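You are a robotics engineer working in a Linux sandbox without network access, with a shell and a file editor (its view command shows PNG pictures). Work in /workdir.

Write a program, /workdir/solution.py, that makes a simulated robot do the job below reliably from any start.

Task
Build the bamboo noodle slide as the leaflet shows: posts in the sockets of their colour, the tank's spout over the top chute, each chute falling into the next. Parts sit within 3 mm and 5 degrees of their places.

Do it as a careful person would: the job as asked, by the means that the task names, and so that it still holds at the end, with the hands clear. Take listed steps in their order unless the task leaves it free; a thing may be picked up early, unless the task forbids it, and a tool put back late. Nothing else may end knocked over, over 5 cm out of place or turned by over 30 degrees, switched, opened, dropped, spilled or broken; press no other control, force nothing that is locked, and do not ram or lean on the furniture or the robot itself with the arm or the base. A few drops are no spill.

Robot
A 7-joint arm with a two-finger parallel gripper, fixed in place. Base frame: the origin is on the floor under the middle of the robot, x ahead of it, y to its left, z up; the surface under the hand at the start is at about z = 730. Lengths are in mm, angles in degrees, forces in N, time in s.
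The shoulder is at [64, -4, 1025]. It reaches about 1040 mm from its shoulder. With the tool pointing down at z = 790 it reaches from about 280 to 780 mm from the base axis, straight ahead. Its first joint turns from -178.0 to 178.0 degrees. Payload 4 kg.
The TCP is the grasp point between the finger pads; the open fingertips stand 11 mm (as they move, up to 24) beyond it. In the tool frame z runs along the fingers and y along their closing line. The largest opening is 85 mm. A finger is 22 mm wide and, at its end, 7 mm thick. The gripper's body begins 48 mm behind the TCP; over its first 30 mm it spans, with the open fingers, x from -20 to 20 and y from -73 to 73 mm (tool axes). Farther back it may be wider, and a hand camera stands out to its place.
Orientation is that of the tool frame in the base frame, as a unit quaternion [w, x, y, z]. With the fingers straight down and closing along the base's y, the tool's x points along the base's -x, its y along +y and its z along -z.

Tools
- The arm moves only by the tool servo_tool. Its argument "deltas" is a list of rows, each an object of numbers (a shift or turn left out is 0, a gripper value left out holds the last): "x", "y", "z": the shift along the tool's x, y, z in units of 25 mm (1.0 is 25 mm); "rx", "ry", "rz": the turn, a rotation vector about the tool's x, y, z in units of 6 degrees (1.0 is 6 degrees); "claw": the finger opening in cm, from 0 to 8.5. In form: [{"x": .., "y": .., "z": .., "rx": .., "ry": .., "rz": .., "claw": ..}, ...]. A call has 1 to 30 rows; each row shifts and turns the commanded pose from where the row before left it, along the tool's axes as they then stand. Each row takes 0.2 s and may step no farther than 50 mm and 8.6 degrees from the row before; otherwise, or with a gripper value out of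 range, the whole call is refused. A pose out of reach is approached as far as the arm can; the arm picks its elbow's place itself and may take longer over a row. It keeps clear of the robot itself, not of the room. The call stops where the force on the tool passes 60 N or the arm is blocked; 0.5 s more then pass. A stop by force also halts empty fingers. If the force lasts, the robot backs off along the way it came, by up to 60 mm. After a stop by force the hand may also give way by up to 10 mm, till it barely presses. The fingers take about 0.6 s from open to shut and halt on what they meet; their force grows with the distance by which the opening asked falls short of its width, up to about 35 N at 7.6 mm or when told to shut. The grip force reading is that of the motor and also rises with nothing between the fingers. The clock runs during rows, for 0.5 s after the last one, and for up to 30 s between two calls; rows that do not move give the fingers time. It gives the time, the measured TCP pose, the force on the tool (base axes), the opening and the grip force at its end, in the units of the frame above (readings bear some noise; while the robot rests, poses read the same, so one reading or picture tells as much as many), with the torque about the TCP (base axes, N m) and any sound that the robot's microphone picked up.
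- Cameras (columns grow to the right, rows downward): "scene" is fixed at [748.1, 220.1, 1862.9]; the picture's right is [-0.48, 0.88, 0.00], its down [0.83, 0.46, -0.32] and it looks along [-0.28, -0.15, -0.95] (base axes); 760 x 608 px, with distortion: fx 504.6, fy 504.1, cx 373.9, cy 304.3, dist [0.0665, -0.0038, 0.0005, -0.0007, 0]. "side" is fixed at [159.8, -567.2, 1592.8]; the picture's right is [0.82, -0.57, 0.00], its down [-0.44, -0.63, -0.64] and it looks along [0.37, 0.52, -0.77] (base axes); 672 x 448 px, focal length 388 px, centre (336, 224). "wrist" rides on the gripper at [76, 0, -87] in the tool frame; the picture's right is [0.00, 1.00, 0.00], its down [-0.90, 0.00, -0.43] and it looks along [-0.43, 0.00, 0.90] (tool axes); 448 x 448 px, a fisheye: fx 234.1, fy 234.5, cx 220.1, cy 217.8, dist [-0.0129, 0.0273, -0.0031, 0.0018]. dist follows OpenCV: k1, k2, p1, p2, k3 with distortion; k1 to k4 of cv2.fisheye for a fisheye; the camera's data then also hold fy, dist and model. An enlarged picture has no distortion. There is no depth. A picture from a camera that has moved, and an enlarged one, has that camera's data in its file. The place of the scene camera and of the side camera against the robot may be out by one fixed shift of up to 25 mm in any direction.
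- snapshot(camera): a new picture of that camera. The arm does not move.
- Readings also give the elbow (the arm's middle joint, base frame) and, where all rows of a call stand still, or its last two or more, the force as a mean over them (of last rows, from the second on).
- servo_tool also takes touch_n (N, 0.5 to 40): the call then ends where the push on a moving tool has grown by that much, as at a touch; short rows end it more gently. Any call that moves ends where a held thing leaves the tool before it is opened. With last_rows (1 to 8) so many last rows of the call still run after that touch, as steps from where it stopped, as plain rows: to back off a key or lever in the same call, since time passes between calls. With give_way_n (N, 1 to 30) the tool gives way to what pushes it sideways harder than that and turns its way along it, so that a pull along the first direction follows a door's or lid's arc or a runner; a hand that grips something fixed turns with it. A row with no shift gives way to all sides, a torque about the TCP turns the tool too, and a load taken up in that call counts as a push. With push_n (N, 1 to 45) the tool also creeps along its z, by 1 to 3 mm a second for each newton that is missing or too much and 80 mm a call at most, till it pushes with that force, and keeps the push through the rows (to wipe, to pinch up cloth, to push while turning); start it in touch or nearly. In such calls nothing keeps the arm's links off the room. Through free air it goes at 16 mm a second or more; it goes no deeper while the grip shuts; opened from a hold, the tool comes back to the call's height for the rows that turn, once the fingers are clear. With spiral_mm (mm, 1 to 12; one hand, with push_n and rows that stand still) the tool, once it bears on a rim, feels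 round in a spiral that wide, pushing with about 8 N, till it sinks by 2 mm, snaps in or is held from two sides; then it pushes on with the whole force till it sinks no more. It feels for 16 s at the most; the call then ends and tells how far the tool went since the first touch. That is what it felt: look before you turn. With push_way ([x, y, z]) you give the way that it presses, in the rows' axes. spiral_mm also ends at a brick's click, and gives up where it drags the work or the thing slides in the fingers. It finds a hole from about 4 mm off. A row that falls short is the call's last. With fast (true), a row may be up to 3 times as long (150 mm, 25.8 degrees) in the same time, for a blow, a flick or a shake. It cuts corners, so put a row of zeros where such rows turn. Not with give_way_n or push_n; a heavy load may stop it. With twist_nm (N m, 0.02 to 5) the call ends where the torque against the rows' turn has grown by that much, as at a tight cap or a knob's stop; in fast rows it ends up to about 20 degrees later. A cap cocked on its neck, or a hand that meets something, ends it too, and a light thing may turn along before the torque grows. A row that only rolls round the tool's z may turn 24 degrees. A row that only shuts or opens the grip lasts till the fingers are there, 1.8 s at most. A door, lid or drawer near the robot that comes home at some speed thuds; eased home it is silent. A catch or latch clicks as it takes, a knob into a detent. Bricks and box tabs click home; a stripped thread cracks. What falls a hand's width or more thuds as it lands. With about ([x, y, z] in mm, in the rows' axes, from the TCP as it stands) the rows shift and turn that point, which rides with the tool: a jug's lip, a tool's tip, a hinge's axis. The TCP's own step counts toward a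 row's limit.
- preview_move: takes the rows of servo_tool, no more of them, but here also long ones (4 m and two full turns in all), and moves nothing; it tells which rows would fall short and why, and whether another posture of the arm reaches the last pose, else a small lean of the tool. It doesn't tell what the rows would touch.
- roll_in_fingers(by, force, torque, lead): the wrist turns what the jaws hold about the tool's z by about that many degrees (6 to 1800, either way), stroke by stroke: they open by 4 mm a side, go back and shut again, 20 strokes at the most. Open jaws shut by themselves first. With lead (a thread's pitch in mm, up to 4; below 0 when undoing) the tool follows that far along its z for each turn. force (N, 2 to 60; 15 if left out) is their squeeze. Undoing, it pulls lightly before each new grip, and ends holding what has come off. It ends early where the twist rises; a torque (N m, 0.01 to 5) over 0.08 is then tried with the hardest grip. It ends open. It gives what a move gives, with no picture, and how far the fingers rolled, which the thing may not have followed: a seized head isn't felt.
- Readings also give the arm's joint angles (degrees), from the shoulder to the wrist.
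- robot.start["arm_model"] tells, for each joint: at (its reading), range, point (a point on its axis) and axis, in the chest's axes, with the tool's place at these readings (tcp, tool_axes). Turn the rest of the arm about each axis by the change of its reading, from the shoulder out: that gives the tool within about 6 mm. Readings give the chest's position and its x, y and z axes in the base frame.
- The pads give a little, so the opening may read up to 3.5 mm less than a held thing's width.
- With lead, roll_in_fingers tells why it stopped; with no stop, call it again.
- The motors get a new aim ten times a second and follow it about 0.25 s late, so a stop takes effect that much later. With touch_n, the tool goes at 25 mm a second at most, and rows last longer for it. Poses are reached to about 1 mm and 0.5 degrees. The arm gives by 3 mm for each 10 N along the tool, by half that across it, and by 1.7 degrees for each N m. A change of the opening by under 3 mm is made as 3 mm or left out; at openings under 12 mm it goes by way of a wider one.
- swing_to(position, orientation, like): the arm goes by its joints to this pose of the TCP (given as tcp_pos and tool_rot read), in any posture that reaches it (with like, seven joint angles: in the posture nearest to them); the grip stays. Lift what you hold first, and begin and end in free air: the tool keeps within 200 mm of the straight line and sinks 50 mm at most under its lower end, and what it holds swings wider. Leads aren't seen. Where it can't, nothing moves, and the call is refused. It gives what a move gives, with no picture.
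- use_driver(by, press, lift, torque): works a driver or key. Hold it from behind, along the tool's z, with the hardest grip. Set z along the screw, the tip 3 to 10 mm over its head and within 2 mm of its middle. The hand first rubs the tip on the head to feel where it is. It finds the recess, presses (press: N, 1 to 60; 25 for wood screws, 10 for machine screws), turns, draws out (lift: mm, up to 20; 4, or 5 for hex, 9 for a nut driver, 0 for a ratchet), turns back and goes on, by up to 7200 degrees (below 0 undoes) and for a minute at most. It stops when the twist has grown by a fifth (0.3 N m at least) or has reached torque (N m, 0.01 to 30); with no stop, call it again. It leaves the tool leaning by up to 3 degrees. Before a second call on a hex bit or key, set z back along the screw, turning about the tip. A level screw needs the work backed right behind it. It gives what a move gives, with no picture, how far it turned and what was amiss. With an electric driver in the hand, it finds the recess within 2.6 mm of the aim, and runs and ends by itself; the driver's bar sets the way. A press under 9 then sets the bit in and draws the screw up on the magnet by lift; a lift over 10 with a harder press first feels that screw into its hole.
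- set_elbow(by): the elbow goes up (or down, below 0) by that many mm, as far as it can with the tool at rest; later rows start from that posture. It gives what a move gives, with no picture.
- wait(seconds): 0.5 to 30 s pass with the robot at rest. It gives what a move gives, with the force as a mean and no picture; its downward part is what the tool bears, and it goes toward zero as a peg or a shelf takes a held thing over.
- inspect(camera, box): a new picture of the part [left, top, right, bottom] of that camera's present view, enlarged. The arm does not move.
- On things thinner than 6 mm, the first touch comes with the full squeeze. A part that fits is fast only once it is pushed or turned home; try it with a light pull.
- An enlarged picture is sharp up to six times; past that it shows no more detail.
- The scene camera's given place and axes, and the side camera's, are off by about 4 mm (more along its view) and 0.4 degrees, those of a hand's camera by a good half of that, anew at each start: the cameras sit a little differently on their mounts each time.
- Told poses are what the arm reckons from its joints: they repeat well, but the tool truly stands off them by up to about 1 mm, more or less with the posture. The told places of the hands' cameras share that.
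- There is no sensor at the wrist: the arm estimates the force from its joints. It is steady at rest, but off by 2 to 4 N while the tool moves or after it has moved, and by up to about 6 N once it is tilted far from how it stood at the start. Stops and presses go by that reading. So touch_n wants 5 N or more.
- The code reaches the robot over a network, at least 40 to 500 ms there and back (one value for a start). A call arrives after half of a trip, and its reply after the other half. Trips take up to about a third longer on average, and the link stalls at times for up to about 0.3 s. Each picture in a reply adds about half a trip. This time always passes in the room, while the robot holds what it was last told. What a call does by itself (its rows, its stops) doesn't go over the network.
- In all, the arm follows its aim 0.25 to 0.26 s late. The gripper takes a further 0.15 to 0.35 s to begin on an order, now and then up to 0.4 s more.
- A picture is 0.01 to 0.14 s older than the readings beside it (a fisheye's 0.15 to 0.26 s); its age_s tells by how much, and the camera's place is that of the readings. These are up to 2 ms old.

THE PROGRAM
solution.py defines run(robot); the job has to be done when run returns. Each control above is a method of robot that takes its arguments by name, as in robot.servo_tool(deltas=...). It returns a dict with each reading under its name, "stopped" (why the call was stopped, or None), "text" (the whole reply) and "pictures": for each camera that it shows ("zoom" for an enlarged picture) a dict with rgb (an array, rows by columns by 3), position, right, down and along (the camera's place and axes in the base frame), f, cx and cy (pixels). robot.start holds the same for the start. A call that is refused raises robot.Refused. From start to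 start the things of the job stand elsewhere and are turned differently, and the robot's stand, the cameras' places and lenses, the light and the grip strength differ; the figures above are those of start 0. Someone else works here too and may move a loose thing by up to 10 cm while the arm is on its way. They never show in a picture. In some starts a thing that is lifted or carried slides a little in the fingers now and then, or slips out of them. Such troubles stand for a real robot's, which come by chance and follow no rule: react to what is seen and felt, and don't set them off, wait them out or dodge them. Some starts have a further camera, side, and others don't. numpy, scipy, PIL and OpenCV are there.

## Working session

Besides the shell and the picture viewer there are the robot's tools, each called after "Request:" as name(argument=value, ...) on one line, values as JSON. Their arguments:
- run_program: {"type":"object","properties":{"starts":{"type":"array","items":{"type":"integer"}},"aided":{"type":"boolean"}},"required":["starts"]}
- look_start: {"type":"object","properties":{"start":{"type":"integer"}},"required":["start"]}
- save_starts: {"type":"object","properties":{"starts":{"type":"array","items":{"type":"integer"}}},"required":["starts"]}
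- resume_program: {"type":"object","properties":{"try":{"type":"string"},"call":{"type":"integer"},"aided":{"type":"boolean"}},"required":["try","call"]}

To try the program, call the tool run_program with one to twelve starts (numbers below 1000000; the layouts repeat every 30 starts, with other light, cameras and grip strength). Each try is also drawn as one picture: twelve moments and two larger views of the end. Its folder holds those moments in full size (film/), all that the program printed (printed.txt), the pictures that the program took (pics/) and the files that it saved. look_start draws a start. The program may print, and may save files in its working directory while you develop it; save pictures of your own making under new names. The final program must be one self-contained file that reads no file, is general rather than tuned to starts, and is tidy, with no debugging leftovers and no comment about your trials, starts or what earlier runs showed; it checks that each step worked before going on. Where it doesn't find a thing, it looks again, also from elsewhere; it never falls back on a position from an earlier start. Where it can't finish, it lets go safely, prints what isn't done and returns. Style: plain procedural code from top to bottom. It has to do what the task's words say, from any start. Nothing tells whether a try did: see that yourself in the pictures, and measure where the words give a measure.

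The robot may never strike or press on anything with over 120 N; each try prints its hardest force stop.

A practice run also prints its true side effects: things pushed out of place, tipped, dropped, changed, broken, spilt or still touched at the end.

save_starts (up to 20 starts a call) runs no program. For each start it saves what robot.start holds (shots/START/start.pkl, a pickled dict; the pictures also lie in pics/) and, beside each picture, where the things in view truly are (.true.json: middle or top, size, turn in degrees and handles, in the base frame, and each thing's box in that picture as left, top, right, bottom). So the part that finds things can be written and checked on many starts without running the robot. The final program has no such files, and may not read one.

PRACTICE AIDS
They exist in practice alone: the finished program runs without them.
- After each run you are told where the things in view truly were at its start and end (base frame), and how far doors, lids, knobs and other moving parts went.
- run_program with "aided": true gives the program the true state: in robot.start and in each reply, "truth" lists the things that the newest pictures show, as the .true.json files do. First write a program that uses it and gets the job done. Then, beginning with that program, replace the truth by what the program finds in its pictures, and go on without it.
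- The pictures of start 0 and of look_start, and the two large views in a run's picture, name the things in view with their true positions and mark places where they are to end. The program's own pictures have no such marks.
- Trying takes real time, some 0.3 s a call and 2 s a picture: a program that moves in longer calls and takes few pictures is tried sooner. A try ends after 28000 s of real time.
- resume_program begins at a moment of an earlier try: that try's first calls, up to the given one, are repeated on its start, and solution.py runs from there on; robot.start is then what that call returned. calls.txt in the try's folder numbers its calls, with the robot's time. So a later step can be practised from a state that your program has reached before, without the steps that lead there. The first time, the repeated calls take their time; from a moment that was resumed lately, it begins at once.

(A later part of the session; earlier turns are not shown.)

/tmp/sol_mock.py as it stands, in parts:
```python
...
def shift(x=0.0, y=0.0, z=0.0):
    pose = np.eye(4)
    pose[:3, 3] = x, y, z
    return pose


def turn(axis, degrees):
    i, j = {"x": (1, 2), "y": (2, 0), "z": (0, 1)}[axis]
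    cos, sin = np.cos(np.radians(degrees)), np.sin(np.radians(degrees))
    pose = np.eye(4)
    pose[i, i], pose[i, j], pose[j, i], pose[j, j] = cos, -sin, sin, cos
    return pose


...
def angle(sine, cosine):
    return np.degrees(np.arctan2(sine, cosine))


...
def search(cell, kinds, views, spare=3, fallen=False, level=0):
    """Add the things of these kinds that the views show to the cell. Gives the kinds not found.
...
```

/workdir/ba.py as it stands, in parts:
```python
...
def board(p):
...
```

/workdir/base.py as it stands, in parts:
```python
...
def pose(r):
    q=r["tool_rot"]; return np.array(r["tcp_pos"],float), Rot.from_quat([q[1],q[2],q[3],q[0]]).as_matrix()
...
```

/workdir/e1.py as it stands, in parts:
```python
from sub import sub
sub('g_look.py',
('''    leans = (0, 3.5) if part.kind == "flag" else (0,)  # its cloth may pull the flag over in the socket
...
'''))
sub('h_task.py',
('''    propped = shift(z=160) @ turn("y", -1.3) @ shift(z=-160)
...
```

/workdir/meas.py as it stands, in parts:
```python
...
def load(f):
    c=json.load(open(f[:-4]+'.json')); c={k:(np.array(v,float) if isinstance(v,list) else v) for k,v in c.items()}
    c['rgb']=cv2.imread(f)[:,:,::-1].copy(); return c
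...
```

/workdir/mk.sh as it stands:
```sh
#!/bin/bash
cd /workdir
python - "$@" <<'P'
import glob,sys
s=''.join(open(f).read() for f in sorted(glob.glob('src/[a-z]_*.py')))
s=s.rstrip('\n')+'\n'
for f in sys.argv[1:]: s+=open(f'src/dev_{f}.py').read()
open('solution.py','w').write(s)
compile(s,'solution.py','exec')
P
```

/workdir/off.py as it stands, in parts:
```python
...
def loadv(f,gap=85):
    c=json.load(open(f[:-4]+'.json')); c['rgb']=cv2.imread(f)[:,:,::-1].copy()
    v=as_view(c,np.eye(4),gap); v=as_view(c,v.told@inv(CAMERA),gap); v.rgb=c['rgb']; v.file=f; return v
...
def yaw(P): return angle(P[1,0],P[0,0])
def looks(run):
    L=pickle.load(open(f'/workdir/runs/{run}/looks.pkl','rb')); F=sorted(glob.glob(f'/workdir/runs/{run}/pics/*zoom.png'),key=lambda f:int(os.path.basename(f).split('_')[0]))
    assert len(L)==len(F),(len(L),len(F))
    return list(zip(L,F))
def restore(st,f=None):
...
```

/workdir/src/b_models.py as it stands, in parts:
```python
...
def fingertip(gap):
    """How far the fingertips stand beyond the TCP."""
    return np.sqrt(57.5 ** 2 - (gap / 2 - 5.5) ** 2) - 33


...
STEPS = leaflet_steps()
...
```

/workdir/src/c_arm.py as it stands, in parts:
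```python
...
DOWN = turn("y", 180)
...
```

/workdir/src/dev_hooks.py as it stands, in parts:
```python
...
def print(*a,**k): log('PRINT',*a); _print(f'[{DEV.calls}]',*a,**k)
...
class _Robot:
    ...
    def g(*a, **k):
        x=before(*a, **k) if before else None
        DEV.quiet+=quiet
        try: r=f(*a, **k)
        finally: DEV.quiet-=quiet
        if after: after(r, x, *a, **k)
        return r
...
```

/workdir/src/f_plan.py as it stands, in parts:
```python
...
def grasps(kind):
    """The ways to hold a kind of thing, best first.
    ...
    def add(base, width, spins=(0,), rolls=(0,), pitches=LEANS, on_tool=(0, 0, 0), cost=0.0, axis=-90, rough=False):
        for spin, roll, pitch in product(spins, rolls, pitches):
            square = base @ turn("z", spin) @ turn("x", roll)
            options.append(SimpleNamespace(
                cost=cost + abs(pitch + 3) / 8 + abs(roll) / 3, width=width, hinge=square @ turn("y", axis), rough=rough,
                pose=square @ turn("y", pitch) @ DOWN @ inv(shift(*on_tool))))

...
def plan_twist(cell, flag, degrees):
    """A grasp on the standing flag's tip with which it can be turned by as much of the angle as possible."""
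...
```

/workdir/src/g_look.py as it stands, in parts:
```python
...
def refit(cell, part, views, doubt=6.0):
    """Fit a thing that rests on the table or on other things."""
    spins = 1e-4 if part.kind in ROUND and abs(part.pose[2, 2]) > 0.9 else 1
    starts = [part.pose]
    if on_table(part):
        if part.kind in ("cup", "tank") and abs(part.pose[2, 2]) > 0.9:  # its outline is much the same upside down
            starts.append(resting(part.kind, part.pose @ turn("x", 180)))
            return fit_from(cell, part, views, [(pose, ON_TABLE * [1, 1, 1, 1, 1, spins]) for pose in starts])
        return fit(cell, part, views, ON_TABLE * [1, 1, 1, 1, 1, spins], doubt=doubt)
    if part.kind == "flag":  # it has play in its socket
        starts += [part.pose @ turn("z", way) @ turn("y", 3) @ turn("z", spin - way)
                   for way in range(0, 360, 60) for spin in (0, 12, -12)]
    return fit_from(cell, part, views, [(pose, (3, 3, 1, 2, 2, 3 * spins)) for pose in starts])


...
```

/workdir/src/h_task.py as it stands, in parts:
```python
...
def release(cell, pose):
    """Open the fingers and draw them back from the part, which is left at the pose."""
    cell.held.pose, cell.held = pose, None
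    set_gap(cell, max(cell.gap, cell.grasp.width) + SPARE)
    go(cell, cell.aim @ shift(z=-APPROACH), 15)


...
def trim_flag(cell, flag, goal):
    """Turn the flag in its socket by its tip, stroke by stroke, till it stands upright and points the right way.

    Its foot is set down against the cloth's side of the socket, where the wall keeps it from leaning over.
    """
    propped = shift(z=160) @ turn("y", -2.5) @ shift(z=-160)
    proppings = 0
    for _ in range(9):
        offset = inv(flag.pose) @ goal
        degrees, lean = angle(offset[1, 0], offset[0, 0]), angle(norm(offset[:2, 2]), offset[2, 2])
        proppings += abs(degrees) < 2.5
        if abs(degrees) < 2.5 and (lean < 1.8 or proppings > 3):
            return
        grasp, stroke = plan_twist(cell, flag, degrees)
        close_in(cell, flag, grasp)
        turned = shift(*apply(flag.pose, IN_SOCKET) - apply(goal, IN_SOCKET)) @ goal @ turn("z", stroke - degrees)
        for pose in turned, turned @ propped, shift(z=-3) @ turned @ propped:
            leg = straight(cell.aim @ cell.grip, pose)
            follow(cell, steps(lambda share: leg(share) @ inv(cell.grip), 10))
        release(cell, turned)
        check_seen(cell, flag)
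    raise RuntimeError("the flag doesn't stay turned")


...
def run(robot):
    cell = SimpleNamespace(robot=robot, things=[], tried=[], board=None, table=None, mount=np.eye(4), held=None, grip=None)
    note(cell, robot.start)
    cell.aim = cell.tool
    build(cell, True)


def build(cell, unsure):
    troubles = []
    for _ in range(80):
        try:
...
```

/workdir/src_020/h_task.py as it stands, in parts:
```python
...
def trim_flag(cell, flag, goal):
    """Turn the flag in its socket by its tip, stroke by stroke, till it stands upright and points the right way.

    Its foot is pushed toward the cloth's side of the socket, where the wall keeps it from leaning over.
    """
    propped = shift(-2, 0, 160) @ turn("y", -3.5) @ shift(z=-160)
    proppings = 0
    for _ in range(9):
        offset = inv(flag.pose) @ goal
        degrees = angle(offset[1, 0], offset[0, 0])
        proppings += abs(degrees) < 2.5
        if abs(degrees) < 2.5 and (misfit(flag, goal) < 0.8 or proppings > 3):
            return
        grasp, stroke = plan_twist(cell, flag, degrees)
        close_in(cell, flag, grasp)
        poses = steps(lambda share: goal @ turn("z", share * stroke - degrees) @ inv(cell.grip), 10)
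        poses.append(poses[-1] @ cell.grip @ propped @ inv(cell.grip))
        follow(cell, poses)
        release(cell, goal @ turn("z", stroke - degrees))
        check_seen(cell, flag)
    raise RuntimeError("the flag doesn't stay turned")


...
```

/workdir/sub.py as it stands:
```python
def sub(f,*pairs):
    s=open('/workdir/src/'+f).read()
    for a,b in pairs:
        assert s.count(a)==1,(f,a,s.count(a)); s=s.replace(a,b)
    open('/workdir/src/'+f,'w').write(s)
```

```bash
cd /workdir; cat t_twist.py; cat src/dev_hooks.py; diff src_021b/f_plan.py src/f_plan.py; grep -n "FOUND\|FLAG_SOCKET" src/[a-e]_*.py
```

```text
import re
from off import *
for run in open('/tmp/rs').read().split()+['020_start4','020_start5','020_start15','020_start16','020_start18','020_start19']:
    log=open(f'runs/{run}/log.txt').read(); m=re.search(r'\[(\d+) \d+s\] twist',log)
    if not m: continue
    cell=restore(pickle.load(open(f'runs/{run}/state_{m[1]}.pkl','rb'))); flag=next(p for p in cell.things if p.kind=='flag'); goal=cell.board.pose@STEPS[-1].pose
    out=[]; t=time.time()
    for _ in range(8):
        o=inv(flag.pose)@goal; d=angle(o[1,0],o[0,0])
        try: g,s=plan_twist(cell,flag,d)
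        except RuntimeError: out.append('FAIL'); break
        out.append(f"{s:.0f}(z{g.pose[2,3]+fingertip(12)*g.pose[2,2]:.0f},t{np.degrees(np.arccos(min(1,-g.pose[2,2]))):.0f})"); flag.pose=goal@turn('z',s-d)
        if abs(s)<1: break
    print(run,' '.join(out),round(time.time()-t),flush=True)


# ---- development hooks
import time, pickle, sys, traceback
np.set_printoptions(precision=2, suppress=True, linewidth=200)
DEV = SimpleNamespace(quiet=0, looks=[], truth=None, calls=0, clock=0, t0=time.time(), cell=None)
_KIND={'noodle slide board':'board','short bamboo post':'red','medium bamboo post':'yellow','long bamboo post':'blue','tank bamboo post':'white','bamboo chute':'chute','bamboo water tank':'tank','tank lid':'lid','catch tub':'tub','bamboo sieve':'sieve','dipping cup':'cup'}
_print=print
def log(*a):
    with open('log.txt','a') as f: _print(f'[{DEV.calls} {DEV.clock:.0f}s]', *a, file=f)
def print(*a,**k): log('PRINT',*a); _print(f'[{DEV.calls}]',*a,**k)
def _state(cell):
    return dict(things=[(p.kind,p.pose,p.step) for p in cell.things], mount=cell.mount, tool=cell.tool, gap=cell.gap,
                held=next((i for i,p in enumerate(cell.things) if p is cell.held),None), grip=getattr(cell,'grip',None),
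                extra={k:v for k,v in vars(cell).items() if k in ('grasp','table')}, calls=DEV.calls)
class _Robot:
    def __init__(s, r): s.r=r; s.start=r.start; s.Refused=r.Refused
    def __getattr__(s, n):
        f=getattr(s.r,n)
        def call(**k):
            DEV.calls+=1
            try: r=f(**k)
            except s.Refused as e:
                log('REFUSED',n,e); raise
            DEV.clock=r.get('clock',DEV.clock) or DEV.clock
            if r.get('truth'): DEV.truth=r['truth']
            if r.get('force'): DEV.force=np.array(r['force'],float); DEV.j3=r['joint angles'][2]
            if r.get('stopped'): log('  stop',n,r['stopped'][:48],r.get('force'),r.get('tcp_pos'))
            t=r.get('text','')
            with open('trace.txt','a') as o: _print(DEV.calls,n,r.get('tcp_pos'),r.get('force'),r.get('finger_gap'),r.get('grip_force'),r.get('joint angles'),k.get('box',''),file=o)
            if 'spiral_mm' in k: log('  SPIRAL',' | '.join(t.splitlines()[:2])[:330],r.get('force'),r.get('tcp_pos'))
            for l in t.splitlines():
                if 'sound' in l.lower() or 'heard' in l.lower(): log('  SOUND',l)
            return r
        return call
def _wrap(name, before=None, after=None, quiet=False):
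    f=globals()[name]
    def g(*a, **k):
        x=before(*a, **k) if before else None
        DEV.quiet+=quiet
        try: r=f(*a, **k)
        finally: DEV.quiet-=quiet
        if after: after(r, x, *a, **k)
        return r
    globals()[name]=g
def _after_fit(r, before, cell, part, views, *a, **k):
    if DEV.quiet: return
    c=shift(*apply(before,model(part.kind).middle))
    d=to_vector(inv(c)@part.pose@inv(before)@c)
    log(f'   fit {part.kind} {r:.2f} n{part.edges} d',d,'at',part.pose[:3,3])
def _after_look(r, x, cell, *a, **k):
    DEV.looks.append(_state(cell)); pickle.dump(DEV.looks,open('looks.pkl','wb'))
def _before_step(cell, number):
    log('==== STEP',number,STEPS[number].kind, f'real {time.time()-DEV.t0:.0f}')
    pickle.dump(_state(cell),open(f'state_{DEV.calls}.pkl','wb'))
def _after_survey(r,x,cell,*a,**k):
    log('mount',to_vector(cell.mount))
    for p in cell.things: log('  ',p.kind,p.step,round(p.score,2),p.pose[:3,3],round(angle(p.pose[1,0],p.pose[0,0])),round(p.pose[2,2],2))
def _before_take(cell,job):
    log('take',job.part.kind,job.part.pose[:3,3],'cost',round(job.cost,1),'tilt',round(np.degrees(np.arccos(np.clip(-job.take[2,2],-1,1)))),'joints',joints_at(job.take).round(0),'goal',job.goal[:3,3],'w',round(job.grasp.width,1))
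_wrap('fit', lambda cell,part,*a,**k: part.pose, _after_fit)
def _after_from(r, x, cell, part, views, starts, *a):
    if DEV.quiet: return
    starts=[starts[0][0]]; c=shift(*apply(starts[0],model(part.kind).middle))
    log(f'   fits {part.kind} {r:.2f} n{part.edges} d',to_vector(inv(c)@part.pose@inv(starts[0])@c),'at',part.pose[:3,3])
_wrap('fit_from', after=_after_from, quiet=True)
_wrap('sight_held', after=lambda r,x,cell: log('  slip',round(r[1],1),round(cell.held.score,2),to_vector(inv(cell.grasp.hinge)@cell.grasp.pose@cell.grip@cell.grasp.hinge)[:5],cell.gap))
_wrap('search', after=lambda r,x,*a,**k: log('search missing',r), quiet=True)
_wrap('look', after=_after_look)
_wrap('do_step', _before_step)
_wrap('survey', after=_after_survey)
_wrap('take', _before_take)
_wrap('close_in', after=lambda r,x,cell,part,grasp: log('  gripped',cell.gap,'off',to_vector(inv(part.pose@grasp.pose)@cell.tool),'j3',DEV.j3))
_wrap('lower', after=lambda r,x,cell,goal,*a: log('  lowered',round(r,2),'off',to_vector(inv(goal@inv(cell.grip))@cell.tool),'force',DEV.force,'j3',DEV.j3))
_wrap('misfit', after=lambda r,x,part,seat: log('  misfit',round(r,2),to_vector(inv(seat)@part.pose)))
_wrap('plan_step', lambda *a: time.time(), lambda r,t,*a: log('planned in',round(time.time()-t,1)))
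_wrap('plan_twist', after=lambda r,x,cell,flag,d: log('twist',round(d,1),r[1],'tilt',round(np.degrees(np.arccos(np.clip(-r[0].pose[2,2],-1,1))))))
_wrap('plan_nudge', after=lambda r,x,cell,part: log('NUDGE',part.kind,r and (r[0][:3,3],r[1][:3,3])))
_wrap('put_aside', lambda *a: log('PUT ASIDE'))
_run=run
def run(robot):
    try: _run(_Robot(robot))
    except Exception: traceback.print_exc(file=sys.stdout)
    log('END', f'real {time.time()-DEV.t0:.0f}')
73c73
<     elif kind == "flag tip":
---
>     elif kind == "flag tip":  # beside the cloth, or down to its top edge
76c76
<             add(shift(z=155.3 + abs(pitch) / 5 if over_cloth else 149), 12, (spin,), pitches=(pitch,),
---
>             add(shift(z=155 + abs(pitch) / 10 if over_cloth else 149), 12, (spin,), pitches=(pitch,),
77a78,80
>     options.sort(key=lambda option: option.cost)
>     if kind == "flag tip":
>         return options
79,81c82,83
<     points = apply(aloft, model(kind.split()[0]).cloud)
<     options = [option for option in options if box_distance(points, aloft @ option.pose, hand_boxes(option.width + SPARE)) > 1.5]
<     return sorted(options, key=lambda option: option.cost)
---
>     points = apply(aloft, model(kind).cloud)
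>     return [option for option in options if box_distance(points, aloft @ option.pose, hand_boxes(option.width + SPARE)) > 1.5]
src/b_models.py:12:CUP_RINGS, TUB_RING, FLAG_SOCKET = [(-45, 25), (40, 12)], (-79, -75), (-130, 15)
src/b_models.py:47:    return faces + lathe([(11.8, 0, "black"), (11.8, 23.5, "black"), (6.7, 23.5, "black"), (6.7, 0)], shift(*FLAG_SOCKET, BOARD_TOP))
src/b_models.py:196:    add("flag", shift(*FLAG_SOCKET) @ turn("z", -90))
src/e_search.py:4:FOUND = 0.4  # the least score of a thing that is there
src/e_search.py:112:    for least in (0.6, 0.5, FOUND):  # the plain ones first, since they may hide some of the others
```

```bash
cd /workdir; sed -n 1,20p src/b_models.py; sed -n 170,198p src/b_models.py; for r in runs/022_start* runs/023*; do echo $r; grep -A40 "STEP 17 \|STEP 18 " $r/log.txt | grep -E "lowered|twist|gripped|fits flag" | tail -7 | cut -c1-150; done 2>/dev/null | head -120
```

```text
# ---------------------------------------------------------------- models of the parts and the hand

COLOURS = {
    "table": (110, 80, 68), "wood": (238, 198, 132), "pale": (245, 220, 155), "green": (112, 142, 58),
    "red": (205, 70, 58), "yellow": (235, 178, 48), "blue": (72, 95, 170), "white": (232, 222, 202),
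    "black": (52, 44, 42), "orange": (220, 155, 80), "lining": (190, 165, 105), "china": (190, 180, 165),
    "wicker": (150, 100, 35), "staves": (205, 155, 95), "hollow": (110, 95, 60),
}
# The posts by their colour: the height of the shoulder under the peg, and the sockets on the board.
POSTS = {"red": (45, [(102, -80), (2, -80)]), "yellow": (95, [(125, 75), (125, -25)]),
         "blue": (145, [(-35, 98), (65, 98)]), "white": (200, [(-127, 98)])}
CUP_RINGS, TUB_RING, FLAG_SOCKET = [(-45, 25), (40, 12)], (-79, -75), (-130, 15)
BOARD_TOP, PEG = 20, 12
CHUTE_RIM = shift(z=45.6) @ turn("y", 6)
IN_SOCKET = np.array([0, 0, 12.0])  # the point of the flag's pole that stays in place as it leans


def lathe(profile, pose=np.eye(4), sectors=28, arc=360):
    """Faces turned from (radius, height, colour up to the next point), listed up the outside."""
    around = np.radians(np.linspace(0, arc, sectors + 1))
        ((-19.5, -links, -95), (19.5, links, -48)), ((-32, -43, -110), (32, 43, -78)),
        ((-40, -28, -310), (40, 28, -95)), ((-28, -40, -310), (28, 40, -95)), ((-55, -18, -122), (-30, 18, -85)),
        ((30, -17, -125), (102, 17, -76)), ((30, -46, -170), (82, 46, -138))])


# ---------------------------------------------------------------- the leaflet

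def leaflet_steps():
    """The parts in the leaflet's order: kind, pose on the board, and the numbers of the steps they rest on."""
    listed = []

    def add(kind, pose, on=()):
        listed.append(SimpleNamespace(kind=kind, pose=shift(z=BOARD_TOP) @ pose, on=on))
        return len(listed) - 1

    for ring in CUP_RINGS:
        add("cup", shift(*ring))
    add("sieve", shift(*TUB_RING, 14), [add("tub", shift(*TUB_RING))])
    for colour in "red", "yellow", "blue":
        if colour == "blue":
            tank_post = add("white", shift(*POSTS["white"][1][0]))
        height, (high, low) = POSTS[colour][0], np.array(POSTS[colour][1])
        posts = [add(colour, shift(*socket)) for socket in (high, low)]
        add("chute", shift(*(high + low) / 2, height) @ turn("z", angle(*(low - high)[::-1])), posts)
    tank = shift(*POSTS["white"][1][0], POSTS["white"][0])
    add("lid", tank @ shift(z=53), [add("tank", tank, [tank_post])])
    add("flag", shift(*FLAG_SOCKET) @ turn("z", -90))
    return listed

runs/022_start30
runs/022_start32
runs/022_start34
runs/022_start36
runs/022_start39
runs/022_start40
runs/022_start41
runs/022_start42
runs/022_start63
runs/022_start67
runs/022_start7
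runs/022_start74
runs/023_start41
```

```bash
cd /workdir; for r in runs/022_start{30,32,34,36,39,40,41,63,74}; do echo $r; sed -n '/STEP [0-9]* flag/,$p' $r/log.txt | grep -E "lowered|twist|gripped|fits flag" | tail -9 | cut -c1-130; done 2>/dev/null | head -120
```

```text
runs/022_start30
[726 1289s]    fits flag 0.60 n83 d [-0.03 -1.05 -0.87 -0.14  0.07 -0.86] at [451.21 182.5  749.4 ]
[730 1296s]   gripped 11.8 off [-0.03  0.2   0.4  -0.04 -0.17  0.49] j3 -1.0
[736 1304s]    fits flag 0.66 n85 d [ 1.11  1.68 -1.3  -1.41 -0.74 -1.43] at [451.91 183.17 749.2 ]
[736 1304s] twist 67.5 67.52640397292205 tilt 12
[740 1313s]    fits flag 0.57 n131 d [-0.07  0.26 -0.02 -0.05 -0.15  0.09] at [452.07 183.37 749.22]
[743 1316s]    fits flag 0.69 n135 d [-0.39  0.56 -0.18  0.11  0.37  0.58] at [451.18 183.95 748.94]
[747 1322s]   gripped 12.2 off [-0.25 -0.11  0.82  0.27  0.12  0.05] j3 -1.5
[753 1331s]    fits flag 0.73 n128 d [-1.23 -0.17 -0.49 -0.24 -0.5   0.1 ] at [449.66 183.14 749.67]
[786 1381s]    fits flag 0.69 n167 d [-0.6  -0.49 -0.28 -0.55 -0.9   0.58] at [450.45 182.53 750.01]
runs/022_start32
[722 1161s] twist -0.7 -0.728398281256318 tilt 0
[726 1165s]    fits flag 0.63 n87 d [ 0.16 -0.25 -0.74  0.05 -0.23 -0.15] at [483.65 260.43 748.89]
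[730 1171s]   gripped 11.5 off [ 0.06 -0.43  0.27  0.29 -0.18 -0.02] j3 -2.1
[736 1178s]    fits flag 0.64 n93 d [-3.32 -0.13 -1.4  -0.22 -2.67  0.72] at [483.24 260.39 749.48]
[736 1178s] twist -0.7 -0.7181753880417052 tilt 0
[740 1181s]    fits flag 0.64 n87 d [ 0.35  0.05 -0.72  0.08 -0.23 -0.19] at [483.9  260.49 748.84]
[744 1187s]   gripped 11.5 off [ 0.33 -0.38 -0.1  -0.12 -0.19  0.19] j3 -2.7
[750 1193s]    fits flag 0.62 n89 d [-2.96 -0.33 -1.27  0.07 -2.46  0.55] at [483.31 260.54 749.54]
[783 1238s]    fits flag 0.67 n169 d [-2.58 -0.47 -0.66  0.2  -2.2  -0.09] at [482.23 260.82 750.06]
runs/022_start34
[753 1270s]    fits flag 0.61 n91 d [ 0.28 -0.49 -0.21 -0.27 -0.22 -0.87] at [515.4  220.58 748.98]
[757 1276s]   gripped 12.0 off [-0.86  0.29  0.1  -0.14 -0.09  0.13] j3 -0.6
[763 1284s]    fits flag 0.65 n100 d [-0.89  3.02 -1.18 -2.52 -0.5  -0.62] at [515.4  221.08 749.67]
[763 1284s] twist 80.1 80.06847290712282 tilt 6
[767 1291s]    fits flag 0.50 n88 d [ 0.24  0.02 -0.11 -0.07 -0.1   0.21] at [515.87 221.01 749.59]
[770 1294s]    fits flag 0.53 n92 d [-0.01 -0.24 -0.6  -0.56  0.14  1.12] at [515.61 220.13 749.26]
[774 1301s]   gripped 11.6 off [ 0.26 -0.28 -0.1   0.13 -0.02  0.28] j3 -1.8
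[780 1309s]    fits flag 0.66 n83 d [-1.75  0.33 -1.48 -0.36 -1.99 -0.16] at [516.82 221.37 749.17]
[813 1356s]    fits flag 0.58 n262 d [-1.79  0.42 -0.63 -0.42 -1.44 -0.63] at [515.77 221.13 749.83]
runs/022_start36
[729 1317s] twist -0.3 -0.26279835432269516 tilt 0
[733 1321s]    fits flag 0.62 n86 d [ 0.08 -0.2  -0.59  0.04 -0.04 -0.12] at [492.62  86.04 748.71]
[737 1329s]   gripped 11.5 off [ 0.65 -0.43  0.47  0.19 -0.08 -0.27] j3 -7.2
[743 1336s]    fits flag 0.63 n86 d [-2.88 -0.97 -1.6   0.29 -2.63  1.1 ] at [492.45  85.74 749.27]
[743 1336s] twist -1.1 -1.0992176200461128 tilt 0
[747 1341s]    fits flag 0.63 n86 d [ 0.15  0.12 -0.71  0.01 -0.1   0.04] at [492.73  85.89 748.6 ]
[751 1349s]   gripped 11.5 off [ 0.47 -0.88  0.26 -0.11  0.05 -0.18] j3 -8.9
[757 1356s]    fits flag 0.63 n89 d [-2.99 -0.01 -1.45 -0.47 -2.4   0.83] at [492.04  85.55 749.33]
[790 1411s]    fits flag 0.65 n176 d [-2.36  0.55 -1.1  -0.39 -2.11 -1.09] at [491.31  85.58 749.58]
runs/022_start39
[1011 1688s] twist -0.8 -0.8165408952051864 tilt 0
[1015 1691s]    fits flag 0.64 n86 d [ 0.1   0.09 -0.74  0.02 -0.23 -0.09] at [534.7  309.91 748.84]
[1019 1698s]   gripped 11.5 off [ 0.3  -0.35 -0.02  0.16 -0.35  0.02] j3 -12.6
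[1025 1704s]    fits flag 0.61 n90 d [-2.94 -0.01 -1.38 -0.26 -2.65  0.1 ] at [534.46 309.9  749.5 ]
[1025 1704s] twist -0.1 -0.09139277511245988 tilt 0
[1029 1708s]    fits flag 0.65 n86 d [ 0.21  0.   -0.71  0.02 -0.2  -0.04] at [534.94 309.91 748.87]
[1033 1714s]   gripped 11.5 off [ 0.29 -0.11 -0.36  0.23 -0.16 -0.18] j3 -13.6
[1039 1721s]    fits flag 0.60 n88 d [-2.32  0.24 -1.25 -0.63 -2.07  0.78] at [534.29 309.85 749.43]
[1072 1768s]    fits flag 0.66 n242 d [-2.26  0.36 -1.39 -0.66 -2.04  0.54] at [534.21 309.7  749.28]
runs/022_start40
[719 1316s]    fits flag 0.64 n91 d [-0.03 -0.64 -0.79 -0.2   0.26 -0.91] at [482.29 209.04 749.02]
[723 1324s]   gripped 11.9 off [-0.16  0.51 -0.1  -0.2  -0.05  0.14] j3 1.1
[729 1334s]    fits flag 0.69 n90 d [-0.39  1.25 -1.23 -1.27 -0.13  0.35] at [482.8  209.56 749.17]
[729 1334s] twist 79.8 79.78674256257835 tilt 12
[733 1342s]    fits flag 0.62 n99 d [-0.21 -0.44 -0.11 -0.06 -0.12  1.02] at [483.09 209.09 749.09]
[736 1346s]    fits flag 0.63 n100 d [-0.09 -0.54 -0.4  -0.27 -0.02  1.41] at [483.19 208.72 748.86]
[740 1353s]   gripped 11.5 off [-0.45  0.43  0.55  0.08  0.41  0.16] j3 -1.8
[746 1363s]    fits flag 0.69 n90 d [-1.19 -0.75 -1.34  0.54 -1.83 -0.87] at [484.27 209.78 749.25]
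[779 1418s]    fits flag 0.67 n221 d [-1.67 -0.27 -0.4   0.69 -1.2  -1.23] at [482.88 210.27 749.98]
runs/022_start41
[748 1266s] twist -0.4 -0.4047342780686303 tilt 0
[752 1269s]    fits flag 0.60 n84 d [-0.04 -0.14 -0.55 -0.06  0.1  -0.1 ] at [573.74 -95.8  748.74]
[756 1276s]   gripped 11.7 off [-0.12 -0.39  0.09 -0.42  0.19 -0.07] j3 0.5
[762 1282s]    fits flag 0.61 n89 d [ 3.6  -0.77 -1.39  0.25  2.92 -0.57] at [573.91 -95.56 749.59]
[762 1282s] twist 0.6 0.5714201369665926 tilt 0
[766 1286s]    fits flag 0.58 n85 d [-0.09 -0.05 -0.52 -0.03  0.16 -0.17] at [573.59 -95.59 749.14]
[770 1293s]   gripped 11.7 off [ 0.11  0.04  0.28 -0.09 -0.58 -0.18] j3 0.8
[776 1299s]    fits flag 0.62 n89 d [ 3.71 -0.41 -1.82  0.18  2.93  0.33] at [573.98 -95.6  749.16]
[808 1342s]    fits flag 0.68 n387 d [ 3.25 -0.1  -1.37  0.02  2.71  0.38] at [574.1  -95.44 749.53]
runs/022_start63
[1023 1560s] twist -0.4 -0.4156581287865196 tilt 0
[1027 1563s]    fits flag 0.63 n86 d [ 0.46  0.31 -0.66  0.07 -0.18 -0.15] at [484.43 310.92 748.94]
[1031 1569s]   gripped 11.5 off [ 0.59  0.19  0.47 -0.    0.27  0.1 ] j3 -2.1
[1037 1575s]    fits flag 0.61 n87 d [-3.   -0.41 -1.49  0.43 -2.79  0.28] at [483.82 311.06 749.45]
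[1037 1575s] twist -0.3 -0.28999580804399155 tilt 0
[1041 1578s]    fits flag 0.65 n87 d [ 0.47 -0.11 -0.65  0.04 -0.1  -0.06] at [484.44 310.98 748.83]
[1045 1584s]   gripped 11.5 off [ 0.6  -0.11  0.58 -0.15  0.31 -0.06] j3 -2.9
[1051 1590s]    fits flag 0.60 n87 d [-2.28 -0.32 -1.17  0.42 -2.02  0.19] at [483.48 311.1  749.48]
[1084 1634s]    fits flag 0.67 n245 d [-2.09 -0.15 -1.27  0.37 -1.9  -0.57] at [483.5  311.1  749.35]
runs/022_start74
[675 1063s]    fits flag 0.64 n83 d [-1.06 -0.52 -0.9   0.3   0.31  1.11] at [482.63 258.7  749.37]
[679 1070s]   gripped 11.5 off [-0.02 -0.09 -0.28 -0.11  0.06 -0.26] j3 0.4
[685 1077s]    fits flag 0.60 n84 d [-0.25  2.33 -1.43 -2.08 -0.88 -0.26] at [483.08 258.43 749.31]
[685 1077s] twist 65.7 65.73861279569589 tilt 6
[689 1084s]    fits flag 0.43 n113 d [-0.36 -0.02 -0.08 -0.05 -0.4   0.57] at [483.46 258.43 749.31]
[692 1088s]    fits flag 0.66 n128 d [-0.14 -0.1  -0.18 -0.13  0.01  0.88] at [483.22 258.29 749.17]
[696 1094s]   gripped 12.0 off [ 0.51 -0.49  0.81  0.21 -0.12  0.2 ] j3 -2.2
[702 1102s]    fits flag 0.53 n98 d [-2.12  0.84 -1.07 -0.78 -2.02 -1.59] at [482.86 258.28 749.6 ]
[735 1144s]    fits flag 0.63 n165 d [-1.81  1.76 -0.8  -0.35 -2.36 -1.34] at [484.21 259.69 749.97]
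```

```bash
cd /workdir; cat > /tmp/tw2.py <<'P'
import re,sys
sys.path.insert(0,'/workdir')
from off import *
import off
G=grasps.__wrapped__ if hasattr(grasps,'__wrapped__') else None
allg=list(grasps("flag tip"))
def info(g):
    sq=g.hinge@turn('y',90); spin=angle(sq[1,0],sq[0,0])
    pitch=angle(*( (inv(sq)@g.pose@DOWN)[[0,2],2]))
    over=20<round(spin)%180<160
    s=np.radians(spin); x=np.clip(np.array([6,13])*np.cos(s)/max(abs(np.sin(s)),1e-6),-11,11)
    dip=over*(x*np.sin(np.radians(pitch))).max()
    return spin,pitch,over,dip
for most in (9,1.3,0.3):
    sel=[g for g in allg if info(g)[3]<most]
    plan_twist.__globals__['grasps']=lambda k,sel=sel: sel
    print('most',most,len(sel),len(allg))
    for run in open('/tmp/rs').read().split()+['020_start4','020_start5','020_start15','020_start16','020_start18','020_start19']:
        log=open(f'runs/{run}/log.txt').read(); m=re.search(r'\[(\d+) \d+s\] twist',log)
        if not m: continue
        cell=restore(pickle.load(open(f'runs/{run}/state_{m[1]}.pkl','rb'))); flag=next(p for p in cell.things if p.kind=='flag'); goal=cell.board.pose@STEPS[-1].pose
        out=[]; t=time.time()
        for _ in range(8):
            o=inv(flag.pose)@goal; d=angle(o[1,0],o[0,0])
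            try: g,s=plan_twist(cell,flag,d)
            except RuntimeError: out.append('FAIL'); break
            i=info(g)
            out.append(f"{s:.0f}({'o%.1f'%i[3] if i[2] else 'b'})"); flag.pose=goal@turn('z',s-d)
            if abs(s)<1: break
        print(run,' '.join(out),round(time.time()-t),flush=True)
P
./mk.sh hooks; cat off.py | head -30; timeout 550 python /tmp/tw2.py
```

```text
import glob,json,sys,time,pickle,os
exec(''.join(open(f).read() for f in sorted(glob.glob('/workdir/src/[a-z]_*.py'))))
np.set_printoptions(precision=2,suppress=True,linewidth=200)
def loadv(f,gap=85):
    c=json.load(open(f[:-4]+'.json')); c['rgb']=cv2.imread(f)[:,:,::-1].copy()
    v=as_view(c,np.eye(4),gap); v=as_view(c,v.told@inv(CAMERA),gap); v.rgb=c['rgb']; v.file=f; return v
KIND={'noodle slide board':'board','short bamboo post':'red','medium bamboo post':'yellow','long bamboo post':'blue','tank bamboo post':'white','bamboo chute':'chute','bamboo water tank':'tank','tank lid':'lid','catch tub':'tub','bamboo sieve':'sieve','dipping cup':'cup'}
def truth(s):
    out=[]
    for f in sorted(glob.glob(f'/workdir/shots/{s%30}/pics/*.true.json')):
        for t in json.load(open(f))['things']:
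            if t['name'] not in KIND: continue
            k=KIND[t['name']]; P=shift(*t['centre'][:2],TABLE)@turn('z',t['yaw'])
            if k=='tank': P=P@shift(-17)
            if not any(o.kind==k and norm(o.pose[:3,3]-P[:3,3])<5 for o in out): out.append(thing(k,P))
    return out
def draw(cell,v,parts,s=2):
    im=cv2.resize(v.rgb[:,:,::-1],None,fx=s,fy=s,interpolation=cv2.INTER_CUBIC)
    for p in parts:
        e=outline(cell,p,v)
        if not e: continue
        o,l=match(v,e,1.5); g=l*np.exp(-0.5*(o/1.3)**2)
        for u,q in zip(e.pixels,g): cv2.circle(im,tuple(np.round((u+0.5)*s-0.5).astype(int).tolist()),1,(255,255,0) if q>0.5 else (255,0,255),-1)
    return im
def sheet(ims,cols,f='pics/m1.png'):
    ims=list(ims); ims+= [0*ims[0]]*(-len(ims)%cols)
    cv2.imwrite('/workdir/'+f,np.vstack([np.hstack(ims[i:i+cols]) for i in range(0,len(ims),cols)]))
def yaw(P): return angle(P[1,0],P[0,0])
def looks(run):
    L=pickle.load(open(f'/workdir/runs/{run}/looks.pkl','rb')); F=sorted(glob.glob(f'/workdir/runs/{run}/pics/*zoom.png'),key=lambda f:int(os.path.basename(f).split('_')[0]))
most 9 120 120
021_start1 70(o1.1) 36(b) -0(b) 2
021_start13 70(o1.6) 51(b) -0(b) 1
021_start14 70(o0.4) 66(b) -0(b) 1
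021_start17 50(o0.7) 50(o1.1) 35(b) 0(b) 4
021_start3 70(o0.0) 81(b) 0(b) 1
021_start38 70(o0.0) 70(b) 11(b) 0(b) 2
021_start45 50(o0.0) 50(o1.1) 30(b) 22(b) 0(b) 5
021_start46 70(o0.0) 70(b) 11(b) -0(b) 2
021_start48 70(o1.1) 23(b) -0(b) 1
021_start49 70(o0.0) 70(b) 10(b) 0(b) 2
021_start5 50(o0.0) 50(o1.1) 51(b) -0(b) 4
021_start7 90(o1.1) 0(b) 0
022_start30 70(o0.4) 66(b) -0(b) 1
022_start32 70(o0.0) 81(b) -0(b) 1
022_start34 70(o0.0) 82(b) -0(b) 1
022_start36 50(o0.0) 50(o2.3) 51(b) 0(b) 4
022_start39 70(o1.1) 36(b) 0(b) 1
022_start40 70(o0.0) 70(b) 10(b) -0(b) 2
022_start41 90(o-0.2) 77(b) 0(b) 1
022_start63 70(o0.0) 70(o1.1) 12(b) 0(b) 2
022_start67 76(b) 0(b) 0
022_start7 90(o1.1) 1(b) -0(b) 0
022_start74 70(o0.4) 65(b) 0(b) 1
020_start4 90(o0.7) 59(b) 0(b) 1
020_start5 70(o0.0) 70(b) 11(b) 0(b) 2
020_start15 45(b) 0(b) 0
020_start16 70(o0.0) 70(b) 10(b) 0(b) 2
020_start19 70(o0.0) 70(b) 10(b) 0(b) 2
most 1.3 108 120
021_start1 70(o1.1) 36(b) -0(b) 1
021_start13 50(o0.8) 50(b) 21(b) -0(b) 3
021_start14 70(o0.4) 66(b) -0(b) 1
021_start17 50(o0.7) 50(o1.1) 35(b) 0(b) 3
021_start3 70(o0.0) 81(b) 0(b) 1
021_start38 70(o0.0) 70(b) 11(b) 0(b) 2
021_start45 50(o0.0) 50(o1.1) 30(b) 22(b) 0(b) 5
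021_start46 70(o0.0) 70(b) 11(b) -0(b) 2
021_start48 70(o1.1) 23(b) -0(b) 1
021_start49 70(o0.0) 70(b) 10(b) 0(b) 2
021_start5 50(o0.0) 50(o1.1) 51(b) -0(b) 3
021_start7 90(o1.1) 0(b) 0
022_start30 70(o0.4) 66(b) -0(b) 1
022_start32 70(o0.0) 81(b) -0(b) 1
022_start34 70(o0.0) 82(b) -0(b) 1
022_start36 50(o0.0) 30(o1.1) 50(b) 21(b) 0(b) 6
022_start39 70(o1.1) 36(b) 0(b) 1
022_start40 70(o0.0) 70(b) 10(b) -0(b) 2
022_start41 90(o-0.2) 77(b) 0(b) 1
022_start63 70(o0.0) 70(o1.1) 12(b) 0(b) 2
022_start67 76(b) 0(b) 0
022_start7 90(o1.1) 1(b) -0(b) 0
022_start74 70(o0.4) 65(b) 0(b) 1
020_start4 90(o0.7) 59(b) 0(b) 1
020_start5 70(o0.0) 70(b) 11(b) 0(b) 2
020_start15 45(b) 0(b) 0
020_start16 70(o0.0) 70(b) 10(b) 0(b) 2
020_start19 70(o0.0) 70(b) 10(b) 0(b) 2
most 0.3 88 120
021_start1 30(o0.0) 76(b) -0(b) 2
021_start13 30(o0.0) 30(o-0.7) 61(b) -0(b) 3
021_start14 50(o0.0) 30(o-0.7) 56(b) -0(b) 2
021_start17 30(o0.0) 30(o-1.2) 50(b) 25(b) 0(b) 4
021_start3 70(o0.0) 81(b) 0(b) 1
021_start38 70(o0.0) 70(b) 11(b) 0(b) 2
021_start45 50(o0.0) 30(o-1.2) 50(b) 22(b) 0(b) 5
021_start46 70(o0.0) 70(b) 11(b) -0(b) 2
021_start48 30(o-0.3) 63(b) -0(b) 2
021_start49 70(o0.0) 70(b) 10(b) 0(b) 2
021_start5 50(o0.0) FAIL 3
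021_start7 90(o0.0) 0(b) 0
022_start30 50(o0.0) 30(o-0.3) 56(b) -0(b) 3
022_start32 70(o0.0) 81(b) -0(b) 1
022_start34 70(o0.0) 82(b) -0(b) 1
022_start36 50(o0.0) 30(o-1.2) 50(b) 21(b) 0(b) 5
022_start39 30(o0.0) 76(b) 0(b) 2
022_start40 70(o0.0) 70(b) 10(b) -0(b) 1
022_start41 90(o-0.2) 77(b) 0(b) 0
022_start63 70(o0.0) 30(o-0.3) 52(b) 0(b) 2
022_start67 76(b) 0(b) 0
022_start7 50(o0.0) 41(b) -0(b) 1
022_start74 50(o0.0) 30(o-0.3) 55(b) 0(b) 3
020_start4 90(o0.0) 59(b) 0(b) 0
020_start5 70(o0.0) 70(b) 11(b) 0(b) 2
020_start15 45(b) 0(b) 0
020_start16 70(o0.0) 70(b) 10(b) 0(b) 2
020_start19 70(o0.0) 70(b) 10(b) 0(b) 2
```

```bash
cd /workdir; python - <<'P'
from sub import sub
sub('f_plan.py',('''    elif kind == "flag tip":  # beside the cloth, or down to its top edge
        for spin, pitch in product(range(0, 360, 15), (0, 6, -6, 12, -12)):
            over_cloth = 20 < spin % 180 < 160
            add(shift(z=155 + abs(pitch) / 10 if over_cloth else 149), 12, (spin,), pitches=(pitch,),
                on_tool=(0, 0, fingertip(12)), cost=2 * over_cloth)
''','''    elif kind == "flag tip":  # beside the cloth, or down to its top edge with fingers that don't dip far toward it
        for spin, pitch in product(range(0, 360, 15), (0, 6, -6, 12, -12)):
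            over_cloth = 20 < spin % 180 < 160
            if not over_cloth or pitch * np.cos(np.radians(spin)) < 5.5:
                add(shift(z=155 + abs(pitch) / 10 if over_cloth else 149), 12, (spin,), pitches=(pitch,),
                    on_tool=(0, 0, fingertip(12)), cost=2 * over_cloth)
'''))
sub('g_look.py',('''    if part.kind == "flag":  # it has play in its socket
        starts += [part.pose @ turn("z", way) @ turn("y", 3) @ turn("z", spin - way)
                   for way in range(0, 360, 60) for spin in (0, 12, -12)]
''','''    if part.kind == "flag":  # it may lean and turn in its socket
        starts += [part.pose @ turn("z", way) @ turn("y", 3) @ turn("z", spin - way)
                   for way in range(0, 360, 60) for spin in (0, 12, -12)]
        starts += [part.pose @ turn("z", spin) for spin in range(24, 340, 12)]
'''))
sub('h_task.py',('''        release(cell, turned)
''','''        release(cell, goal @ turn("z", stroke - degrees))
'''))
P
sed -n 30,60p off.py
cat > /tmp/t1.py <<'P'
import sys; sys.path.insert(0,'/workdir')
from off import *
L=pickle.load(open('runs/024_start40/looks.pkl','rb'))
for s in L:
    if not 240<=s['calls']<=345: continue
    f=f"runs/024_start40/pics/{s['calls']+725}_zoom.png"
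    if not os.path.exists(f): print('no',s['calls']); continue
    cell=restore(s); v=loadv(f,s['gap']); flag=next(p for p in cell.things if p.kind=='flag'); goal=cell.board.pose@STEPS[-1].pose
    y0=yaw(inv(goal)@flag.pose); t=time.time()
    flag.pose=goal@turn('z',y0)
    sc=refit(cell,flag,[v]); o=inv(goal)@flag.pose
    print(s['calls'],round(y0),'->',round(yaw(o),1),round(sc,2),flag.edges,o[:3,3],'lean',round(angle(norm(o[:2,2]),o[2,2]),1),round(time.time()-t,1))
P
python /tmp/t1.py
```

```text
    L=pickle.load(open(f'/workdir/runs/{run}/looks.pkl','rb')); F=sorted(glob.glob(f'/workdir/runs/{run}/pics/*zoom.png'),key=lambda f:int(os.path.basename(f).split('_')[0]))
    assert len(L)==len(F),(len(L),len(F))
    return list(zip(L,F))
def restore(st,f=None):
    cell=SimpleNamespace(mount=st['mount'],things=[],tried=[],tool=st['tool'],aim=st['tool'],gap=st['gap'],grip=st['grip'],**st['extra'])
    for k,P,n in st['things']:
        cell.things.append(thing(k,P)); cell.things[-1].step=n
    cell.board=next((p for p in cell.things if p.kind=='board'),None); cell.held=None if st['held'] is None else cell.things[st['held']]
    if cell.held: cell.held.pose=cell.tool@cell.grip
    if f is None: return cell
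    c=json.load(open(f[:-4]+'.json')); c['rgb']=cv2.imread(f)[:,:,::-1].copy()
    v=as_view(c,st['tool'],st['gap']); v.rgb=c['rgb']; v.file=f; v.calls=st['calls']
    return cell,v
def show(run,calls,cols=3,s=1.5,overlay=True):
    ims=[]
    for st,f in looks(run):
        if st['calls'] in calls:
            cell,v=restore(st,f); im=draw(cell,v,cell.things if overlay else [],s); cv2.putText(im,f"{run} {st['calls']}",(5,20),0,0.6,(255,255,255),2); ims.append(im)
    return ims
no 242
no 246
257 -50 -> -49.8 0.63 125 [ 0.23  0.36 -0.18] lean 0.4 1.0
262 -50 -> -49.2 0.71 97 [-0.26 -0.54 -0.5 ] lean 0.3 0.1
265 -50 -> -50.4 0.74 100 [-0.25 -0.29 -1.5 ] lean 0.1 0.1
276 -120 -> -61.0 0.64 121 [ 1.01 -1.62 -0.09] lean 2.0 5.4
281 -120 -> -59.5 0.65 99 [ 0.21  0.14 -0.22] lean 2.5 4.7
284 -120 -> -61.2 0.63 84 [-1.08  0.97 -1.23] lean 2.8 5.0
286 -120 -> -61.2 0.63 84 [-1.05  0.9  -1.17] lean 2.8 5.0
290 -121 -> -62.2 0.64 97 [ 0.2  -0.35 -0.17] lean 2.3 5.5
293 -121 -> -61.3 0.73 100 [-0.35  1.06 -0.86] lean 2.8 5.7
295 -121 -> -61.3 0.73 100 [-0.36  1.11 -0.83] lean 2.8 5.6
300 -120 -> -59.5 0.61 88 [ 1.22  1.67 -0.26] lean 2.5 5.0
no 303
no 309
no 314
no 317
no 328
no 332
no 335
no 337
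no 342
no 345
```

```bash
cd /workdir; cp -r src src_024; python - <<'P'
from sub import sub
sub('h_task.py',('''    cell.aim = cell.tool
    build(cell, True)


def build(cell, unsure):
    troubles = []
''','''    cell.aim = cell.tool
    unsure, troubles = True, []
'''))
P
./mk.sh hooks; cp solution.py /tmp/sol_mock.py; cat mock.py | head -120; (timeout 500 python mock.py 021_start7 2>&1 | tail -30)
```

```text
"""Kinematic stand-in for the robot, with a flat-shaded renderer: for catching logic errors offline."""
import sys, os, re, time, glob
import off
from off import np, cv2, SimpleNamespace, Rotation, shift, turn, apply, inv, norm, from_vector, to_vector, model, truth, thing, TABLE
class Refused(Exception): pass
class Mock:
    Refused=Refused
    def __init__(s, things, events=None):
        s.things=things; s.tool=shift(380,321,1019)@off.DOWN; s.gap=85; s.held=None; s.clock=0; s.n=0; s.events=events; s.rng=np.random.default_rng(0); s.minclear=99
        s.start=s.reply(); s.start['pictures']={'wrist':dict(f=234.1,cx=220.1,cy=217.8)}
    def reply(s, stopped=None):
        s.n+=1
        if s.events: stopped=s.events(s) or stopped
        x,y,z,w=Rotation.from_matrix(s.tool[:3,:3]).as_quat()
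        return dict(tcp_pos=s.tool[:3,3].round(3).tolist(),tool_rot=[w,x,y,z],finger_gap=s.gap,force=[0,0,0],stopped=stopped,text='',clock=s.clock,**{'joint angles':np.insert(off.joints_at(s.tool),2,0).round(1).tolist()})
    def to(s,pose):
        s.tool=pose
        if s.held: s.held.pose=pose@s.grip
        pts=np.vstack([apply(p.pose,model(p.kind).cloud[::2]) for p in s.things if p is not s.held])
        c=off.clearance(pts,pose,s.gap)
        if c<0: print('MOCK: hand hits',round(c,1),pose[:3,3],s.n)
        if off.joint_room(pose)<-4: print('MOCK: out of range',pose[:3,3],off.joints_at(pose))
    def servo_tool(s,deltas,touch_n=None,**k):
        assert 1<=len(deltas)<=30
        if touch_n and s.held: pass
        for r in deltas:
            v=np.array([r.get(a,0) for a in('x','y','z','rx','ry','rz')])*[25,25,25,6,6,6]
            if norm(v[:3])>50 or (norm(v[3:])>8.6 and norm(v[3:5])>1e-6): raise Refused('row too long')
            s.clock+=0.2
            if v.any(): s.to(s.tool@from_vector(v))
            if touch_n and s.held and v.any():
                p=s.held; B=next(b for b in s.things if b.kind=='board').pose; deep=TABLE-apply(p.pose,model(p.kind).cloud)[:,2].min()
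                for st in off.STEPS:
                    if st.kind==p.kind and norm(((B@st.pose)-p.pose)[:2,3])<4: deep=((B@st.pose)-p.pose)[2,3]
                if deep>0: s.to(shift(z=deep)@s.tool); return s.reply('touch')
            if 'claw' in r:
                want=r['claw']*10
                if want==0:
                    best=None; tip=off.fingertip(s.gap)
                    for p in s.things:
                        q=apply(inv(s.tool)@p.pose,model(p.kind).cloud); q=q[(abs(q[:,0])<13)&(abs(q[:,1])<s.gap/2+1)&(q[:,2]<tip+(4 if p.kind=="sieve" else 1.5))&(q[:,2]>tip-38)]
                        if len(q): best=p,np.ptp(q[:,1])
                    s.held,s.gap=best if best else (None,0)
                    if s.held: s.grip=inv(s.tool)@s.held.pose; s.gap={'tub':5,'sieve':12,'flag':12}.get(s.held.kind,s.gap)
                else:
                    if s.held:
                        p=s.held; low=apply(p.pose,model(p.kind).cloud)[:,2].min()
                        p.pose=shift(z=TABLE-low if low<TABLE+8 else 0)@p.pose
                    s.held,s.gap=None,want
        if deltas[0].keys()-{'claw'}: s.touch=bool(touch_n)
        s.clock+=0.5; return s.reply()
    def wait(s,seconds): s.clock+=seconds; return s.reply()
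    def swing_to(s,position,orientation,like):
        w,x,y,z=orientation; P=shift(*position); P[:3,:3]=Rotation.from_quat([x,y,z,w]).as_matrix()
        leg=off.by_joints(s.tool,P)
        for a in (.25,.5,.75): s.to(leg(a))
        s.to(P); s.clock+=3; return s.reply()
    def inspect(s,camera,box):
        c=(np.array(box,float).reshape(2,2)-[220.1,217.8])/234.1; assert min(box)>=0 and max(box)<=448
        c=np.array([[c[0,0],c[0,1]],[c[1,0],c[1,1]],[c[0,0],c[1,1]],[c[1,0],c[0,1]]]); r=norm(c,axis=1)[:,None]; c=c/r*np.tan(r.clip(0,1.0))
        f=448/np.ptp(c,axis=0).max(); ctr=224-f*(c.min(0)+c.max(0))/2; eye=s.tool@off.CAMERA; S=2
        depth=np.full((448*S,448*S),1e9,np.float32); im=np.zeros((448*S,448*S,3),np.float32)+off.COLOURS['table']
        for sh,P in [(model(p.kind),p.pose) for p in s.things]+[(off.surface(off.finger_faces(s.gap,s.tool)),np.eye(4))]:
            L=inv(eye)@P; Q=apply(L,sh.quads); N=sh.normals@L[:3,:3].T; o=(Q[:,0]*N).sum(1); U=(Q[...,:2]/Q[...,2:].clip(1)*f+ctr)*S-.5
            col=sh.colours*(0.7+0.3*sh.normals@P[2,:3])[:,None]
            for k in np.nonzero((o<0)&(Q[...,2].min(1)>5)&(U.max(1)>0).all(1)&(U.min(1)<448*S).all(1))[0]:
                x0,y0=np.floor(U[k].min(0)).clip(0,448*S-1).astype(int); x1,y1=np.ceil(U[k].max(0)).clip(0,448*S-1).astype(int)+1
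                u,v=np.meshgrid(np.arange(x0,x1),np.arange(y0,y1)); m=np.ones(u.shape,bool)
                for a,b in zip(U[k],np.roll(U[k],-1,0)): m&=(a[0]-u)*(b[1]-v)-(a[1]-v)*(b[0]-u)<1e-6
                d=o[k]/(((u+.5)/S-ctr[0])/f*N[k,0]+((v+.5)/S-ctr[1])/f*N[k,1]+N[k,2]); m&=(d<depth[y0:y1,x0:x1])&(d>0)
                depth[y0:y1,x0:x1][m]=d[m]; im[y0:y1,x0:x1][m]=col[k]
        rgb=(cv2.GaussianBlur(cv2.resize(im.astype(np.float32),(448,448),interpolation=cv2.INTER_AREA),(0,0),.7)+s.rng.normal(0,2,(448,448,3))).clip(0,255).astype(np.uint8)
        s.last=rgb; r=s.reply(); r['pictures']={'zoom':dict(rgb=rgb,position=eye[:3,3],right=eye[:3,0],down=eye[:3,1],along=eye[:3,2],f=f,cx=ctr[0],cy=ctr[1])}
        return r
def world(run):
    import pickle
    st=pickle.load(open(sorted(glob.glob(f'/workdir/runs/{run}/state_*.pkl'),key=lambda f:int(re.findall(r'\d+',f)[-1]))[0],'rb'))
    return [thing(k,P) for k,P,n in st['things']]
def go(m,name='mock'):
    os.makedirs(f'/tmp/{name}',exist_ok=True); os.chdir(f'/tmp/{name}'); os.system('rm -f *')
    G={}; exec(open('/tmp/sol_mock.py').read(),G); G['run'](m)
    B=next(p for p in m.things if p.kind=='board')
    print('end',m.n,round(m.clock),[(s.kind,round(float(min(off.misfit(p,B.pose@s.pose) for p in m.things if p.kind==s.kind)),1)) for s in off.STEPS])
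if __name__=='__main__': go(Mock(world(sys.argv[1])),sys.argv[1])
MOCK: hand hits -0.4 [429.22 111.54 791.71] 220
[763] Looking again, since the flag has left its place.
[794] Looking again, since the flag can't be taken to its place from where it was.
[825] Looking again, since the flag can't be taken to its place from where it was.
[856] Looking again, since the flag can't be taken to its place from where it was.
[887] Looking again, since the flag can't be taken to its place from where it was.
[887] Not done: flag (step 17)
end 888 874 [('cup', 0.0), ('cup', 0.0), ('tub', 0.0), ('sieve', 0.0), ('red', 0.1), ('red', 0.1), ('chute', 0.1), ('yellow', 0.1), ('yellow', 0.1), ('chute', 0.1), ('white', 0.0), ('blue', 0.1), ('blue', 0.1), ('chute', 0.1), ('tank', 0.1), ('lid', 0.1), ('flag', 2.3)]
```

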